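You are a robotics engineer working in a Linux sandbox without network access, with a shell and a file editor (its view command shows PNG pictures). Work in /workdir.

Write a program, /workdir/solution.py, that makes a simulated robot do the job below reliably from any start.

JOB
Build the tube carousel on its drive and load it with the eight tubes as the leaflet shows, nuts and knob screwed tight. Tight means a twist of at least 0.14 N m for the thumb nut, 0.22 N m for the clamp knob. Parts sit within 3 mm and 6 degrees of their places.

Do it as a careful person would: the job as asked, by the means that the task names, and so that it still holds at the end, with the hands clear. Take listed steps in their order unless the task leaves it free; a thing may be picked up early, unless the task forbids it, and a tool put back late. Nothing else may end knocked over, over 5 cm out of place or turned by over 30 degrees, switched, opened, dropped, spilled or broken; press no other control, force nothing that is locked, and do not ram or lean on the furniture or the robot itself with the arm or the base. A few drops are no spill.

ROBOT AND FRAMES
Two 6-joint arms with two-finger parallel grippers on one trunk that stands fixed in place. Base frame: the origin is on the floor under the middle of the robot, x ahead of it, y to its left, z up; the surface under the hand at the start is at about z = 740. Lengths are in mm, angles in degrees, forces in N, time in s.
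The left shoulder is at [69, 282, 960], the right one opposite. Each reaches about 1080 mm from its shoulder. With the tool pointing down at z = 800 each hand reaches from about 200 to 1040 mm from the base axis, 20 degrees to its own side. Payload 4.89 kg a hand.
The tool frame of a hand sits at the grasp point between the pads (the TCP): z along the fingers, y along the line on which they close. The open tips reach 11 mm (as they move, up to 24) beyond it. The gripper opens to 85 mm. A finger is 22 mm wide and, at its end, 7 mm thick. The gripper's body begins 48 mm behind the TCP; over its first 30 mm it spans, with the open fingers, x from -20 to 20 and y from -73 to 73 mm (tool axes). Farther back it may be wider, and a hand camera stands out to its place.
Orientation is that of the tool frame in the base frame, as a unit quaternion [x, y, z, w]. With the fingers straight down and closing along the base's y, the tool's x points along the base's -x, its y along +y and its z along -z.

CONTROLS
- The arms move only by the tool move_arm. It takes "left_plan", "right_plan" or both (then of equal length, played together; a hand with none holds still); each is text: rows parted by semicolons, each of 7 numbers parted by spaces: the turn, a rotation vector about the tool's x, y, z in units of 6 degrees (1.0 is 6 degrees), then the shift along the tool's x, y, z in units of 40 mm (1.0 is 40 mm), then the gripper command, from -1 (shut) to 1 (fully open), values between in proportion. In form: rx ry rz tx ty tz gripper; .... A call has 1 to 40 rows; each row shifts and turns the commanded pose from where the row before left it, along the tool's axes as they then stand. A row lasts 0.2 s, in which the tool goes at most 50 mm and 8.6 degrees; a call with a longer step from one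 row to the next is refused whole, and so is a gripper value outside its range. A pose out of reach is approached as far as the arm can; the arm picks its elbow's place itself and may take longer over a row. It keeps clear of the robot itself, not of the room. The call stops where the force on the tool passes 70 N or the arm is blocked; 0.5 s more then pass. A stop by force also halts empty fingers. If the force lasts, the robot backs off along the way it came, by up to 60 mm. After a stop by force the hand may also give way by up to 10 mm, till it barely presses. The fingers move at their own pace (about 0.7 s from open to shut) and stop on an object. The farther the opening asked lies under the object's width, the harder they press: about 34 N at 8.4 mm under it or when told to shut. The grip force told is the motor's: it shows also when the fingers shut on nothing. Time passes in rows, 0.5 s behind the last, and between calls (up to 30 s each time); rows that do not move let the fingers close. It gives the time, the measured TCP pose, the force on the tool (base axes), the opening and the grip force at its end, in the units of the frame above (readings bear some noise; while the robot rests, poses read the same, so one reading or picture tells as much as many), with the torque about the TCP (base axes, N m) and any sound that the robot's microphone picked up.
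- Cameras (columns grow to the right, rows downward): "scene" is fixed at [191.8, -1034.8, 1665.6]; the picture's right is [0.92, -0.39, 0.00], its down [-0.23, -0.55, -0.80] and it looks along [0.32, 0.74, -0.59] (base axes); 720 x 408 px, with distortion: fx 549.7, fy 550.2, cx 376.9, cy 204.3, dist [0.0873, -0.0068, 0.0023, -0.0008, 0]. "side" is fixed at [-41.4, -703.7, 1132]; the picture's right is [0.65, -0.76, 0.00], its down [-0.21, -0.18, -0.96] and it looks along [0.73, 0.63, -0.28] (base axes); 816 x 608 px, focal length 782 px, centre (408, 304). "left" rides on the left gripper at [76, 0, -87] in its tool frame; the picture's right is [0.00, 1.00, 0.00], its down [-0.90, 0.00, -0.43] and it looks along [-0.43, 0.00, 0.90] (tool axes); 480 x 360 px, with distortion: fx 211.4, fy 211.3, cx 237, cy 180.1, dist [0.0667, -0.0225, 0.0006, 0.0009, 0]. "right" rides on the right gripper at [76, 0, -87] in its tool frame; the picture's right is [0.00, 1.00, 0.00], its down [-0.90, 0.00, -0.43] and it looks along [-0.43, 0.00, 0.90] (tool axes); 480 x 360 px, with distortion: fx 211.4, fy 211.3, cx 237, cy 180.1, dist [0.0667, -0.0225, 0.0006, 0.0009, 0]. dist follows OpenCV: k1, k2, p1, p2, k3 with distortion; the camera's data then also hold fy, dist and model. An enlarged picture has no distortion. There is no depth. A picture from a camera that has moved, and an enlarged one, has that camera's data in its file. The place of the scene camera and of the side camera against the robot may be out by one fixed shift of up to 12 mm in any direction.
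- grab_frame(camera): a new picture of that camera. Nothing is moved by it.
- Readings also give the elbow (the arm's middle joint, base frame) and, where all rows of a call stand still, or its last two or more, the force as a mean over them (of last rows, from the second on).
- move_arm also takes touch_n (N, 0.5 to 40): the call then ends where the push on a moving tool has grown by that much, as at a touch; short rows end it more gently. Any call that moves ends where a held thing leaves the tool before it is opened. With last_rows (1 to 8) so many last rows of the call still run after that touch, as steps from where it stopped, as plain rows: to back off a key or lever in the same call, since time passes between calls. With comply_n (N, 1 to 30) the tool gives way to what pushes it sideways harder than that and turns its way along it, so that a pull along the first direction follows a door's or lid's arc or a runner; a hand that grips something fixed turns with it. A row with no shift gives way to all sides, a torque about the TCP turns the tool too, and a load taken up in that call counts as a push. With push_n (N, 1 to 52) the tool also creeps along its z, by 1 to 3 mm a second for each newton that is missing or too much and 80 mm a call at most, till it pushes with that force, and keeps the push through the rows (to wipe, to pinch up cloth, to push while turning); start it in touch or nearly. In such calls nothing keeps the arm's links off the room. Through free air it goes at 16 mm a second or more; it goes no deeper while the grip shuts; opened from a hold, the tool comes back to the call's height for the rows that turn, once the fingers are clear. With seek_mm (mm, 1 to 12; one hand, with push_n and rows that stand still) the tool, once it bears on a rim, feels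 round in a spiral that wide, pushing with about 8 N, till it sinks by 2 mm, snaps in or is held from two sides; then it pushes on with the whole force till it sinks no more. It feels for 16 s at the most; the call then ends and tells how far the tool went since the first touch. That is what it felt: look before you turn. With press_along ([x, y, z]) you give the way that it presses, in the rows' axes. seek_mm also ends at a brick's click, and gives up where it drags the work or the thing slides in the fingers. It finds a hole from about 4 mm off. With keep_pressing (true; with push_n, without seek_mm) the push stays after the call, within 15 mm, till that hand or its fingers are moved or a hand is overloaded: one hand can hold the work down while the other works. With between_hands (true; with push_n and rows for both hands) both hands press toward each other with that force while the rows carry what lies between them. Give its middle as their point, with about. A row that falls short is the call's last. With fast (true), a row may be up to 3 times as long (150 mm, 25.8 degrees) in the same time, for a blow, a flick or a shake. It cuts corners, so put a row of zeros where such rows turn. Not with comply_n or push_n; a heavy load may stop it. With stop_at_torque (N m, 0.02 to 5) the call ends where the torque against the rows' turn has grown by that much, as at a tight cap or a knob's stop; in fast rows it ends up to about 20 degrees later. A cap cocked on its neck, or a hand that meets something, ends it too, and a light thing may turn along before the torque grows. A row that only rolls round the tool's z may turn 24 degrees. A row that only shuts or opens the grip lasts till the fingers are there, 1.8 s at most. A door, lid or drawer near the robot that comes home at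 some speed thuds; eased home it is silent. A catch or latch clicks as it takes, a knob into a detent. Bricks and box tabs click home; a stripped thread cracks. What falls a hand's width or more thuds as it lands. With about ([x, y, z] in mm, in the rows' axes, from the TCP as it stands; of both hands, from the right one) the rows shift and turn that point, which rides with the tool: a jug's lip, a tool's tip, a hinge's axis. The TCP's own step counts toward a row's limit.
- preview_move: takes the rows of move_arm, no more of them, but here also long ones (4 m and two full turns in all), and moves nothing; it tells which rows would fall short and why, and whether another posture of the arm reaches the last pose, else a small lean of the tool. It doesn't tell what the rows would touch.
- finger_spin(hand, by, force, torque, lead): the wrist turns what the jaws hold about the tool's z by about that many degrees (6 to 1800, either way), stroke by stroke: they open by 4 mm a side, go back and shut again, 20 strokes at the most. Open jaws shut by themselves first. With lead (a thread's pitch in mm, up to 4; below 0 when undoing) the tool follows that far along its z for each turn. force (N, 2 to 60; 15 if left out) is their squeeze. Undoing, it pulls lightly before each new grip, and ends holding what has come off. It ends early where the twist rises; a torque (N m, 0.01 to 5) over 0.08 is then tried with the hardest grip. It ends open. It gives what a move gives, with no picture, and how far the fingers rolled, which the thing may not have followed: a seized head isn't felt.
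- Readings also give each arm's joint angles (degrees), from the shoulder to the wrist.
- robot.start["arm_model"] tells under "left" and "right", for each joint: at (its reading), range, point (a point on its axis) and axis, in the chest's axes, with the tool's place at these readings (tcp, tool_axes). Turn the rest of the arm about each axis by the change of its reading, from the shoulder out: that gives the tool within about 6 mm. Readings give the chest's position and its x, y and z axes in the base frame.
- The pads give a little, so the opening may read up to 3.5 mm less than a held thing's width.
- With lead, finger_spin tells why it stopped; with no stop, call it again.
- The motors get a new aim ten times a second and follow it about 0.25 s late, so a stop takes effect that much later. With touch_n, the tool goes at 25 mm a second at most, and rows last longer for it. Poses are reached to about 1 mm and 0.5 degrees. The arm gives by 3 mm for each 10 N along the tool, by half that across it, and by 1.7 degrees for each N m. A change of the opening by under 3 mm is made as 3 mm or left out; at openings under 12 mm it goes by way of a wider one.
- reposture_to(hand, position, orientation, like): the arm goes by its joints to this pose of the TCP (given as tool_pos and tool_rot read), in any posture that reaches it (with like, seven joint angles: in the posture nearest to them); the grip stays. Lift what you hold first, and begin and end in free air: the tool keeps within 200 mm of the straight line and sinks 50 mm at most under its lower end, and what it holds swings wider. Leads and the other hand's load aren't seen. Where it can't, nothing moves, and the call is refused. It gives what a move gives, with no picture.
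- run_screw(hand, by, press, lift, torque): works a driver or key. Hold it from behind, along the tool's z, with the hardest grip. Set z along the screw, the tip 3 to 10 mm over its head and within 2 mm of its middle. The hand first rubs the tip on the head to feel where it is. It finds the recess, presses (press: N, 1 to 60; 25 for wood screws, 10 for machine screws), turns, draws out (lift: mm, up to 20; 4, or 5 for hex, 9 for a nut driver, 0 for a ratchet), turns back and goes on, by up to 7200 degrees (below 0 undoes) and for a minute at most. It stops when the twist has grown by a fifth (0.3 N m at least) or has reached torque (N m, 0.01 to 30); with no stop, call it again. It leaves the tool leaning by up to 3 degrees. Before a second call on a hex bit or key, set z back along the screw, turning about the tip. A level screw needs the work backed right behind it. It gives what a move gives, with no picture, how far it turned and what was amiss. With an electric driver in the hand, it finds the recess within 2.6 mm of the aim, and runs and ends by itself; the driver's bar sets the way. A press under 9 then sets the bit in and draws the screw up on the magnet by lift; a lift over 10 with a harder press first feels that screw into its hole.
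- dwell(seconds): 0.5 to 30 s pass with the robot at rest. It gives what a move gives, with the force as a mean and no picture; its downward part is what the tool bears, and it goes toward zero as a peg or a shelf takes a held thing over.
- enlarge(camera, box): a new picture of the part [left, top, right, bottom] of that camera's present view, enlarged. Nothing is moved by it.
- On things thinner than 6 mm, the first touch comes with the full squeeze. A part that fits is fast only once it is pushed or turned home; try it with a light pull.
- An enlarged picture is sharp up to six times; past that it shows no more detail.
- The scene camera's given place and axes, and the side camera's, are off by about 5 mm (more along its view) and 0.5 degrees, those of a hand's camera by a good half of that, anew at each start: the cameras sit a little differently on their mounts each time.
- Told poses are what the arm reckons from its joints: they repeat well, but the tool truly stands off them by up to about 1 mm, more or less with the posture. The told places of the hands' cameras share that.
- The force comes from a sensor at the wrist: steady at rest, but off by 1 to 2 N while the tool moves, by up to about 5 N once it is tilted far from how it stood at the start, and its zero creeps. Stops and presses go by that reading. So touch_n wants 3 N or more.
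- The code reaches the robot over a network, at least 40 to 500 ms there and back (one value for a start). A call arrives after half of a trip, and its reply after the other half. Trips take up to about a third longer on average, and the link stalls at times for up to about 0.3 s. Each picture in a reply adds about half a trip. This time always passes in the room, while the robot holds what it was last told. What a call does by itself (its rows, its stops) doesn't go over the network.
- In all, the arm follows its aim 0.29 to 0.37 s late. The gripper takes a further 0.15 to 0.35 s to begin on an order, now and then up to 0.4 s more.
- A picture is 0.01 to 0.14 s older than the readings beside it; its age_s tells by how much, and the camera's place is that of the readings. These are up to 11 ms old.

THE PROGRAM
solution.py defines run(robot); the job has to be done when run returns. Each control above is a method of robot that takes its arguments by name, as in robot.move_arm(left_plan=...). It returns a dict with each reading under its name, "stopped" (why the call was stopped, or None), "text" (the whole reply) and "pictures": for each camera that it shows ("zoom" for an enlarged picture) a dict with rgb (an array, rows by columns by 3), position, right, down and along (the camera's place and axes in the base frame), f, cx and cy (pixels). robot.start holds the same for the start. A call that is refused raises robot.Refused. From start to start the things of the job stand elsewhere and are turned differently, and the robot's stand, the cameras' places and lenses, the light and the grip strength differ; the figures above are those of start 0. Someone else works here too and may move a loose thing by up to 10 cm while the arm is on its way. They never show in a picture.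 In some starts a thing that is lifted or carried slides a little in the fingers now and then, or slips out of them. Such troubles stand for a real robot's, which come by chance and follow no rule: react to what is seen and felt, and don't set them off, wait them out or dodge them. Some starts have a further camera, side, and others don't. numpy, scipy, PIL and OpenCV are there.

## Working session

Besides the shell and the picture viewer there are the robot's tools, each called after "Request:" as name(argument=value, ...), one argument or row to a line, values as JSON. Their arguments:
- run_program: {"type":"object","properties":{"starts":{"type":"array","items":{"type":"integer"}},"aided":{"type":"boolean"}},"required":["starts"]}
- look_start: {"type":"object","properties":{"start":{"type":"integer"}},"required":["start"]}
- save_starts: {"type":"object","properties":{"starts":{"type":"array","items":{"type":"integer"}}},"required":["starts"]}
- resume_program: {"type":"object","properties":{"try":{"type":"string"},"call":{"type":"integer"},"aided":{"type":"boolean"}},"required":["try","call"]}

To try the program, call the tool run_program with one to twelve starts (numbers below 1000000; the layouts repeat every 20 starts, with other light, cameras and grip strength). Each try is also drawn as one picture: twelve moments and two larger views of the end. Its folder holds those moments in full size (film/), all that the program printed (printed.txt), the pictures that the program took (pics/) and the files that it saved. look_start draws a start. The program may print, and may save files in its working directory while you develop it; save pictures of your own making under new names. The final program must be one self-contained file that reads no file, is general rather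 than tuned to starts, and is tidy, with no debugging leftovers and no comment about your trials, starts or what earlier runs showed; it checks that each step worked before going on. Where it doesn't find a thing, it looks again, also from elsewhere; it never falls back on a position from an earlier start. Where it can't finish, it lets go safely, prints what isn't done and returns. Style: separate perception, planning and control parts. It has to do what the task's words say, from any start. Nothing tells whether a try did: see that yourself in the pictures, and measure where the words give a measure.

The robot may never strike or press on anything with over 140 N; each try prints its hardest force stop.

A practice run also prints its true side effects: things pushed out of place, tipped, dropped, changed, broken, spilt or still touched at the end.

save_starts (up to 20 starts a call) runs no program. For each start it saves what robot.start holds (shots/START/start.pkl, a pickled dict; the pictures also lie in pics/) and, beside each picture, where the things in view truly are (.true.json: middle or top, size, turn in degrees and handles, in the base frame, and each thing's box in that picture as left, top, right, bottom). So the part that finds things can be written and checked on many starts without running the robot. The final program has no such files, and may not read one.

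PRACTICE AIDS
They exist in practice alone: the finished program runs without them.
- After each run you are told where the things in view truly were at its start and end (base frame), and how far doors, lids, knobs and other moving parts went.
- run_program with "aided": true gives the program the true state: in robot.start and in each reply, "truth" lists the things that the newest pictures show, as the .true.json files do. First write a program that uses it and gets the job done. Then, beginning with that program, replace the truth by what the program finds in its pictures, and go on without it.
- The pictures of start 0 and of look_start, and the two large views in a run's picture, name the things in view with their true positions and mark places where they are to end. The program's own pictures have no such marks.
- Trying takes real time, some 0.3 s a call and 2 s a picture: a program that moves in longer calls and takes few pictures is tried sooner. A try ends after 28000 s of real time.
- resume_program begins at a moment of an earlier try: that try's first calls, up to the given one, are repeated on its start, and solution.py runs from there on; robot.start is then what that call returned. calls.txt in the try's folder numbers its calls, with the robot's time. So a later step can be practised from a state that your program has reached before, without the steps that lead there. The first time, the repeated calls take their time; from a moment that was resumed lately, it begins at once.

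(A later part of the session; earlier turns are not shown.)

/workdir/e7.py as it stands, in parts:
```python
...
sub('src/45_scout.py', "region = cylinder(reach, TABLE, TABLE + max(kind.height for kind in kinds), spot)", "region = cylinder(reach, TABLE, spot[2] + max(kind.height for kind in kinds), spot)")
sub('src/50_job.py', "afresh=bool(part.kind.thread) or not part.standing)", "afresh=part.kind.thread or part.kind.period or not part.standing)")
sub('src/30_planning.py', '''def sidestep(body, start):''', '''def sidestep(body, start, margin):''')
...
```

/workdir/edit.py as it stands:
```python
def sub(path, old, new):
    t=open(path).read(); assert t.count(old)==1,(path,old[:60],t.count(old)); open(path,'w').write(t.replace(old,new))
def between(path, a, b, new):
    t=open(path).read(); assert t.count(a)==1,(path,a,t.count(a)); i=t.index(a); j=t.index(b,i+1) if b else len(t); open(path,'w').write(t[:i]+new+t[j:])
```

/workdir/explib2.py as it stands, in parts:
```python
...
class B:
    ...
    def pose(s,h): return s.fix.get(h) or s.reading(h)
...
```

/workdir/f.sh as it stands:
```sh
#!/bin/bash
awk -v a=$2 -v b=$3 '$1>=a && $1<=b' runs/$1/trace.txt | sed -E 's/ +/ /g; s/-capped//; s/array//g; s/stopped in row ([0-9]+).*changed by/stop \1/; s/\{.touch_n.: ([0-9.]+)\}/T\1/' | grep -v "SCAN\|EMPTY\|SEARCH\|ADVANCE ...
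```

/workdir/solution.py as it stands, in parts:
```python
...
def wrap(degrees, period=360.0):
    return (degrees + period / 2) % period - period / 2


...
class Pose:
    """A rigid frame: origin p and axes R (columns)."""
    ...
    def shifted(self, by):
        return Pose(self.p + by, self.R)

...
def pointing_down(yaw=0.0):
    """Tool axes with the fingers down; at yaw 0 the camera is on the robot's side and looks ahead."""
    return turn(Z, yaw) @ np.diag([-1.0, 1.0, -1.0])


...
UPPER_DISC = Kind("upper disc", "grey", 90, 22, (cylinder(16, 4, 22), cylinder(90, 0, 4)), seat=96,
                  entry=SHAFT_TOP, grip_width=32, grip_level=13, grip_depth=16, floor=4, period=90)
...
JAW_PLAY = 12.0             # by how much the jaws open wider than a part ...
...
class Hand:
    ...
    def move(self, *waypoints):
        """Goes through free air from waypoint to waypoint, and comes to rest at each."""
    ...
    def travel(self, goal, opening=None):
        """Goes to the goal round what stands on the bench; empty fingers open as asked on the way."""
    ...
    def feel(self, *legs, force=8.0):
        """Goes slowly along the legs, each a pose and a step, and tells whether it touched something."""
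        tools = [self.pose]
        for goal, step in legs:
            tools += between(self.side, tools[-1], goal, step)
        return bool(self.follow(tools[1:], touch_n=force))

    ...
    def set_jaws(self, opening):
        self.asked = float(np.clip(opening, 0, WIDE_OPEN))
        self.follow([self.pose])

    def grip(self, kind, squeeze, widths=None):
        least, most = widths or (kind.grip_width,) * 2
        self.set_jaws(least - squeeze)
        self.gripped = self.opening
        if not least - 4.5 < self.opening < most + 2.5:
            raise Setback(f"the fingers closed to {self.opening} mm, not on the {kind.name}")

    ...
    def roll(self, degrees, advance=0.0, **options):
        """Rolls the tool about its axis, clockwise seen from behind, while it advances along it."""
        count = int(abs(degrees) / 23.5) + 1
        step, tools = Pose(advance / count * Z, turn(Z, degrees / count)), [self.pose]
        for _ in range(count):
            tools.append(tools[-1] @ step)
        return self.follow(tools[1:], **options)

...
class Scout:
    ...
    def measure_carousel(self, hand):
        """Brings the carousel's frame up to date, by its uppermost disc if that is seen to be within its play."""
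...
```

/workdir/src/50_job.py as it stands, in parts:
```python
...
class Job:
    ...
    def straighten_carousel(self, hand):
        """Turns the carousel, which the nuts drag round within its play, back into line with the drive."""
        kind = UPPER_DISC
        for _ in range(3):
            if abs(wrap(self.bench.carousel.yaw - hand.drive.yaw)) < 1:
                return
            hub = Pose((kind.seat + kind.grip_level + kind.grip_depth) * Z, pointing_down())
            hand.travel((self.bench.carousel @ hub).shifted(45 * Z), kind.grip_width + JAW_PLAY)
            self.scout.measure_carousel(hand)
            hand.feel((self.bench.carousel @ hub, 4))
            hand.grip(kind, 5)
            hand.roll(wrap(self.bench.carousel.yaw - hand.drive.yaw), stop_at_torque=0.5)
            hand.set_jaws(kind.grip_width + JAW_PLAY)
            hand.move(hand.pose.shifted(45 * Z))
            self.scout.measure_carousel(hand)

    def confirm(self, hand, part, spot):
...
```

```bash
cd /workdir && ./f.sh 027_start61 241 285 175; echo ------; ./f.sh 027_start64 86 106 175
```

```text
241 494 move l 4 [629.8, 76.5, 912.0] q6 -29.2 tilt 0 F [-0.2, -0.1, -0.8] w 32.4 0.1 
241 494 CONFIRM thumb nut 
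242 494 locate upper disc [664.14 39.51 836. ] moved [-0.44 0.61] yaw -0.57 q0.72 v0.62 col 1.00
243 494 on post thumb nut [ 0.47 -0.2 -0.76] yaw -0.57 q0.95 v0.91 col 1.00
243 494 plan thumb nut [ 604.65 -368.31 740. ] lean 0 ('right', 'tilt 0>0', ([ 0., 0., 45.]), 'cost 41', (), ([21.5, 21.5]), ([628.44, 4.51, 846. ]), 'lean -0') 2.4s
244 500 move l 11 [400.6, 330.0, 1059.6] q6 -7.3 tilt 0 F [0.1, 0.2, -0.3] w 84.8 0.1 
244 500 PICK 
245 503 move r 10 [604.8, -366.6, 811.3] q6 51.4 tilt 0 F [0.0, -0.8, -0.1] w 33.7 0.1 
246 503 locate thumb nut [ 603.92 -367.96 740. ] moved [-0.73 0.35] yaw 0.00 q0.97 v1.00 col 1.00
246 503 locate thumb nut [ 603.92 -367.96 740. ] moved [-0.73 0.35] yaw 0.00 q0.97 v1.00 col 1.00
246 503 locate thumb nut [ 604.77 -369.88 754. ] moved [-0.92 0.32] yaw 180.00 q0.36 v1.00 col 1.00
247 506 move r 12 T8.0 [603.7, -366.6, 767.0] q6 51.1 tilt 0 F [-0.4, 0.1, 0.3] w 33.7 0.1 
248 507 move r 1 [603.7, -366.6, 767.0] q6 51.1 tilt 0 F [-0.5, -0.1, 0.5] w 22.0 29.3 
249 507 locate thumb nut [ 603.95 -368.46 740. ] moved [ 0.03 -0.51] yaw -60.00 q0.91 v0.83 col 1.00
250 510 move r 11 T25 [603.7, -367.1, 811.7] q6 51.1 tilt 0 F [0.1, -0.5, -0.6] w 22.0 29.4 
250 510 PUT [628.44 4.51 846. ]
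251 514 move r 27 [617.6, -143.4, 836.5] q6 20.6 tilt 0 F [0.5, -0.6, 0.4] w 12.8 0.0 ['stopped in row 12 (right hand): the held thing left the tool; the commanded pose is now
251 514 SETBACK the thumb nut slipped out of the fingers
251 514 REGROUP
252 514 move r 1 [617.6, -143.2, 836.5] q6 20.6 tilt 0 F [0.6, -0.5, 0.1] w 18.7 0.1 
253 518 move r 15 T20 [617.7, -143.3, 906.8] q6 20.6 tilt 0 F [0.8, -0.6, -0.4] w 18.7 0.0 
254 520 move r 3 [618.5, -143.2, 906.7] q6 20.6 tilt 0 F [0.6, -0.3, -0.6] w 85.1 0.1 
255 520 locate upper disc [663.52 39.68 836. ] moved [-0.62 0.17] yaw -0.45 q0.54 v0.36 col 0.92
257 520 on post thumb nut [-0.46 -0.3 3.35] yaw -0.45 q0.00 v1.00 col 0.00
258 520 on post thumb nut [-0.31 -1.7 2.81] yaw -0.45 q0.15 v0.78 col 0.00
259 520 locate thrust ring [ 625.41 -170.16 740. ] moved [8.09 8.74] yaw 0.00 q0.00 v1.00 col 0.29
259 520 leaning thrust ring [ 615.74 -177.93 754.46] lean 24 az -161 q0.17 v1.00 col 0.00
259 520 locate thumb nut [ 616.16 -178.21 740. ] moved [-0.22 0.14] yaw 0.00 q0.96 v1.00 col 1.00
259 520 locate thumb nut [ 617.51 -178.93 754. ] moved [-0.12 0.15] yaw 180.00 q0.51 v1.00 col 1.00
259 520 RECOGNISED brass [ 616. -178. 750.] ('thumb nut', ([ 616.16, -178.21, 749. ]), 'lean 0')
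260 520 RECOGNISED brass [588. 35. 750.] None
260 520 plan thumb nut [ 616.16 -178.21 740. ] lean 0 ('right', 'tilt 0>0', ([ 0., 0., 45.]), 'cost 29', (), ([21.5, 21.5]), ([627.89, 4.6 , 846. ]), 'lean -0') 1.3s
260 520 PICK 
261 526 move r 5 [615.4, -176.9, 811.8] q6 -4.2 tilt 0 F [0.6, -0.1, -0.2] w 34.0 0.0 
262 526 locate thumb nut [ 616.15 -178.16 740. ] moved [-0.01 0.05] yaw 0.00 q0.99 v1.00 col 1.00
262 526 locate thumb nut [ 616.15 -178.16 740. ] moved [-0.01 0.05] yaw 0.00 q0.99 v1.00 col 1.00
262 526 locate thumb nut [ 618.14 -177.46 754. ] moved [-0.1 0.22] yaw 180.00 q0.32 v1.00 col 1.00
263 529 move r 12 T8.0 [615.9, -176.6, 766.0] q6 -4.2 tilt 0 F [0.2, -0.3, 0.4] w 34.0 0.1 
264 530 move r 1 [615.9, -176.5, 766.0] q6 -4.2 tilt 0 F [0.1, -0.2, 0.6] w 12.1 0.1 
264 530 SETBACK the fingers closed to 12.1 mm, not on the thumb nut
264 530 REGROUP
265 531 move r 1 [615.9, -176.5, 766.0] q6 -4.2 tilt 0 F [0.4, -0.5, 0.3] w 18.0 0.0 
266 535 move r 15 T20 [616.3, -176.5, 836.7] q6 -4.2 tilt 0 F [0.4, 0.0, -0.7] w 18.0 0.0 
267 537 move r 3 [616.2, -176.5, 836.5] q6 -4.2 tilt 0 F [0.3, -0.2, -0.8] w 85.1 0.1 
268 537 locate upper disc [663.92 39.68 836. ] moved [0.4 0. ] yaw 2.55 q0.00 v0.00 col 0.00
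270 537 locate thumb nut [ 616.55 -180.96 740. ] moved [ 0.4 -2.8] yaw 15.00 q0.00 v1.00 col 0.00
271 537 locate thrust ring [ 630.71 -253.92 740. ] moved [-8.98 7.42] yaw 0.00 q0.14 v1.00 col 0.25
271 537 leaning thrust ring [ 627.82 -257.42 754.8 ] lean 25 az 6 q0.21 v1.00 col 0.25
271 537 locate thumb nut [ 637.92 -260. 740. ] moved [-0.08 0.25] yaw 0.00 q1.00 v1.00 col 1.00
271 537 locate thumb nut [ 640.16 -261.47 754. ] moved [-0.09 0.24] yaw 180.00 q0.46 v1.00 col 1.00
271 537 RECOGNISED brass [ 637. -260. 750.] ('thumb nut', ([ 637.92, -260. , 749. ]), 'lean 0')
271 537 plan thumb nut [ 637.92 -260. 740. ] lean 0 ('right', 'tilt 0>0', ([ 0., 0., 45.]), 'cost 33', (), ([21.5, 21.5]), ([628.69, 3.74, 846. ]), 'lean -0') 1.3s
271 537 PICK 
272 542 move r 4 [638.1, -259.2, 811.5] q6 -12.5 tilt 0 F [0.5, 0.3, 0.2] w 34.4 0.0 
273 542 locate thumb nut [ 637.81 -260.56 740. ] moved [-0.11 -0.56] yaw 0.00 q0.97 v1.00 col 1.00
273 542 locate thumb nut [ 637.81 -260.56 740. ] moved [-0.11 -0.56] yaw 0.00 q0.97 v1.00 col 1.00
273 542 locate thumb nut [ 639.76 -260.03 754. ] moved [-0.21 -0.58] yaw 180.00 q0.38 v1.00 col 1.00
274 545 move r 12 T8.0 [637.1, -258.7, 766.7] q6 -12.4 tilt 0 F [0.1, -0.5, 0.8] w 34.4 0.1 
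275 547 move r 1 [637.1, -258.7, 766.8] q6 -12.2 tilt 0 F [0.2, -0.2, 0.9] w 21.2 35.7 
276 547 locate thumb nut [ 637.93 -260.17 740. ] moved [0.11 0.39] yaw 15.00 q0.91 v0.77 col 1.00
277 550 move r 11 T25 [637.2, -258.7, 811.2] q6 -12.2 tilt 0 F [0.1, -0.4, -0.7] w 21.2 36.2 
277 550 PUT [628.69 3.74 846. ]
278 556 move r 22 [628.2, 5.2, 903.7] q6 -3.4 tilt 0 F [0.4, -0.3, 0.0] w 21.2 36.5 
279 556 in grip thumb nut shift [-0.06 0.11 -0.53] turn [-0. -0. -0.06] in tool [-0.58 -0.08 27.11] q0.87 v0.78
280 556 locate upper disc [664.27 39.42 836. ] moved [ 0.75 -0.27] yaw -0.52 q0.60 v0.55 col 1.00
280 556 LOWER [628.59 4.39 846. ]
281 557 move r 3 [627.8, 5.4, 887.7] q6 -3.4 tilt 0 F [-0.1, -0.6, 0.0] w 21.2 36.4 
282 560 move r 11 T8.0 [627.4, 5.4, 872.8] q6 -3.5 tilt 0 F [-0.9, -1.7, 6.6] w 20.3 34.4 
283 562 move r 1 [627.3, 5.4, 872.8] q6 -3.5 tilt 0 F [0.6, -0.4, 0.5] w 33.7 0.0 
284 563 move r 4 [627.4, 6.2, 914.7] q6 -3.4 tilt 0 F [0.5, -0.6, -0.1] w 33.7 0.1 
284 563 SCREW_DOWN thumb nut 
285 568 move r 22 [628.2, 6.1, 902.8] q6 -159.6 tilt 0 F [0.2, -0.4, 0.1] w 33.7 0.0 
------
86 148 move r 3 [614.3, -9.4, 901.7] q6 -4.3 tilt 0 F [0.0, -0.4, -0.9] w 43.2 42.0 
87 153 move r 21 T8.0 [614.6, -9.3, 828.0] q6 -4.5 tilt 0 F [0.2, -0.1, -0.8] w 43.2 41.3 
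88 155 move r 1 [614.6, -9.3, 828.1] q6 -4.5 tilt 0 F [0.3, -0.1, 0.2] w 55.8 0.1 
89 156 move r 4 [614.2, -9.5, 916.2] q6 -4.5 tilt 0 F [0.7, 0.2, -0.7] w 55.8 0.0 
89 156 CONFIRM thrust ring 
90 156 on post thrust ring [0.53 0.43 0.09] yaw -0.05 q0.86 v0.80 col 1.00
90 156 plan thumb nut [491.24 -52.99 740. ] lean 0 ('right', 'tilt 15>15', ([ 0., 0., 45.]), 'cost 47', (), ([21.5, 21.5]), ([577.44, -45.31, 846. ]), 'lean -0') 5.3s
90 156 plan thumb nut [448.45 -18.74 751. ] lean 90 ('right', 'tilt 35>55', ([ 0., 0., 45.]), 'cost 108', (False,), ([21.5, 21.5]), ([393.31, -50.37, 745.97]), 'lean -0') 1.5s
90 156 PICK 
91 169 move r 18 [431.8, -12.1, 813.5] q6 60.7 tilt 35 F [0.9, -1.0, 0.6] w 33.7 0.1 
92 169 leaning thumb nut [438.06 -21.86 751.89] lean 104 az 160 q0.34 v1.00 col 0.67
92 169 locate thumb nut [430.43 -19.03 740. ] moved [-12.08 -2.26] yaw 0.00 q0.90 v1.00 col 0.96
92 169 locate thumb nut [434.64 -20.55 754. ] moved [-13.1 -2.17] yaw 180.00 q0.33 v1.00 col 1.00
92 169 SETBACK the thumb nut lies otherwise than was thought
92 169 REGROUP
93 171 move r 1 [431.7, -12.0, 813.6] q6 60.7 tilt 35 F [1.0, -0.9, 0.5] w 39.4 0.0 
94 176 move r 15 T20 [393.6, 0.9, 870.6] q6 65.7 tilt 35 F [1.0, -1.4, -0.1] w 39.4 0.1 
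95 178 move r 3 [393.6, 0.9, 871.1] q6 65.7 tilt 35 F [0.8, -1.9, 0.5] w 85.3 0.0 
96 178 plan thumb nut [491.24 -52.99 740. ] lean 0 ('right', 'tilt 15>15', ([ 0., 0., 45.]), 'cost 47', (), ([21.5, 21.5]), ([577.44, -45.31, 846. ]), 'lean -0') 5.2s
96 178 plan thumb nut [430.43 -19.03 740. ] lean 0 ('right', 'tilt 0>0', ([ 0., 0., 45.]), 'cost 27', (), ([21.5, 21.5]), ([577.44, -45.31, 846. ]), 'lean -0') 2.3s
96 178 plan thumb nut [ 481.69 -128.45 740. ] lean 0 ('right', 'tilt 0>0', ([ 0., 0., 45.]), 'cost 26', (), ([21.5, 21.5]), ([577.44, -45.31, 846. ]), 'lean -0') 1.8s
96 178 plan lower disc [582.61 189.85 740. ] lean 0 ('left', 'tilt 0>0', ([ 0., 0., 45.]), 'cost 39', (), ([32, 32]), ([612.83, -9.98, 788. ]), 'lean -0') 0.4s
97 192 move r 12 [401.9, -379.9, 1061.1] q6 -16.5 tilt 0 F [0.2, 0.3, -0.1] w 85.3 0.1 
97 192 PICK 
98 195 move l 10 [583.8, 188.7, 832.5] q6 24.8 tilt 0 F [0.5, 0.0, 0.5] w 44.5 0.2 
99 195 locate lower disc [582.44 189.64 740. ] moved [-0.17 -0.21] yaw 14.58 q0.83 v0.87 col 1.00
99 195 locate lower disc [582.44 189.64 740. ] moved [-0.17 -0.21] yaw 14.59 q0.83 v0.87 col 1.00
100 200 move l 12 T8.0 [582.7, 189.3, 786.8] q6 24.8 tilt 0 F [0.9, -0.2, 0.1] w 44.5 0.0 
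101 202 move l 1 [582.6, 189.3, 787.0] q6 24.8 tilt 0 F [-0.1, 0.2, -0.1] w 32.0 42.0 
102 202 locate lower disc [582.38 189.31 740. ] moved [-0.06 -0.33] yaw 14.49 q0.75 v0.74 col 0.90
103 206 move l 11 T25 [582.9, 189.1, 831.4] q6 24.8 tilt 0 F [0.0, 0.0, -4.3] w 32.0 41.7 
103 206 PUT [612.83 -9.98 788. ]
104 211 move l 18 [614.0, -9.9, 940.4] q6 26.9 tilt 1 F [-0.2, -0.1, -3.9] w 32.0 42.0 
105 211 in grip lower disc shift [-0.27 0.17 -0.44] turn [ 0. 0. -0.07] in tool [-0.24 -0.06 47.63] q0.75 v0.73
105 211 LOWER [613.18 -9.68 788. ]
106 213 move l 3 [613.4, -8.9, 923.9] q6 27.1 tilt 0 F [0.1, -0.1, -3.8] w 32.0 41.6 
```

```bash
cd /workdir && PYTHONPATH=. python3 - <<'EOF'
from edit import sub
sub('src/50_job.py','''        kind = UPPER_DISC
        for _ in range(3):
            if abs(wrap(self.bench.carousel.yaw - hand.drive.yaw)) < 1:
                return
            hub = Pose((kind.seat + kind.grip_level + kind.grip_depth) * Z, pointing_down())
            hand.travel((self.bench.carousel @ hub).shifted(45 * Z), kind.grip_width + JAW_PLAY)
            self.scout.measure_carousel(hand)
            hand.feel((self.bench.carousel @ hub, 4))
            hand.grip(kind, 5)
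            hand.roll(wrap(self.bench.carousel.yaw - hand.drive.yaw), stop_at_torque=0.5)
            hand.set_jaws(kind.grip_width + JAW_PLAY)
            hand.move(hand.pose.shifted(45 * Z))
            self.scout.measure_carousel(hand)
''','''        kind = UPPER_DISC
        hub = Pose((kind.seat + kind.grip_level + kind.grip_depth) * Z, pointing_down())
        hand.travel((self.bench.carousel @ hub).shifted(45 * Z), kind.grip_width + JAW_PLAY)
        for _ in range(3):
            self.scout.measure_carousel(hand)
            twist = wrap(self.bench.carousel.yaw - hand.drive.yaw)
            if abs(twist) < 0.6:
                return
            hand.feel((self.bench.carousel @ hub, 4))
            hand.grip(kind, 5)
            hand.roll(twist, stop_at_torque=0.5)
            hand.set_jaws(kind.grip_width + JAW_PLAY)
            hand.move(hand.pose.shifted(45 * Z))
''')
EOF
./build.sh; awk 'length>120' solution.py | wc -l; diff solution_026.py solution.py; md5sum solution.py
```

```text
1997 solution.py
0
1945a1946,1947
>         hub = Pose((kind.seat + kind.grip_level + kind.grip_depth) * Z, pointing_down())
>         hand.travel((self.bench.carousel @ hub).shifted(45 * Z), kind.grip_width + JAW_PLAY)
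1947,1950d1948
<             if abs(wrap(self.bench.carousel.yaw - hand.drive.yaw)) < 1:
<                 return
<             hub = Pose((kind.seat + kind.grip_level + kind.grip_depth) * Z, pointing_down())
<             hand.travel((self.bench.carousel @ hub).shifted(45 * Z), kind.grip_width + JAW_PLAY)
1951a1950,1952
>             twist = wrap(self.bench.carousel.yaw - hand.drive.yaw)
>             if abs(twist) < 0.6:
>                 return
1954c1955
<             hand.roll(wrap(self.bench.carousel.yaw - hand.drive.yaw), stop_at_torque=0.5)
---
>             hand.roll(twist, stop_at_torque=0.5)
1957d1957
<             self.scout.measure_carousel(hand)
a49c7c0e162c985f1adaa0f3fc82f0d7  solution.py
```

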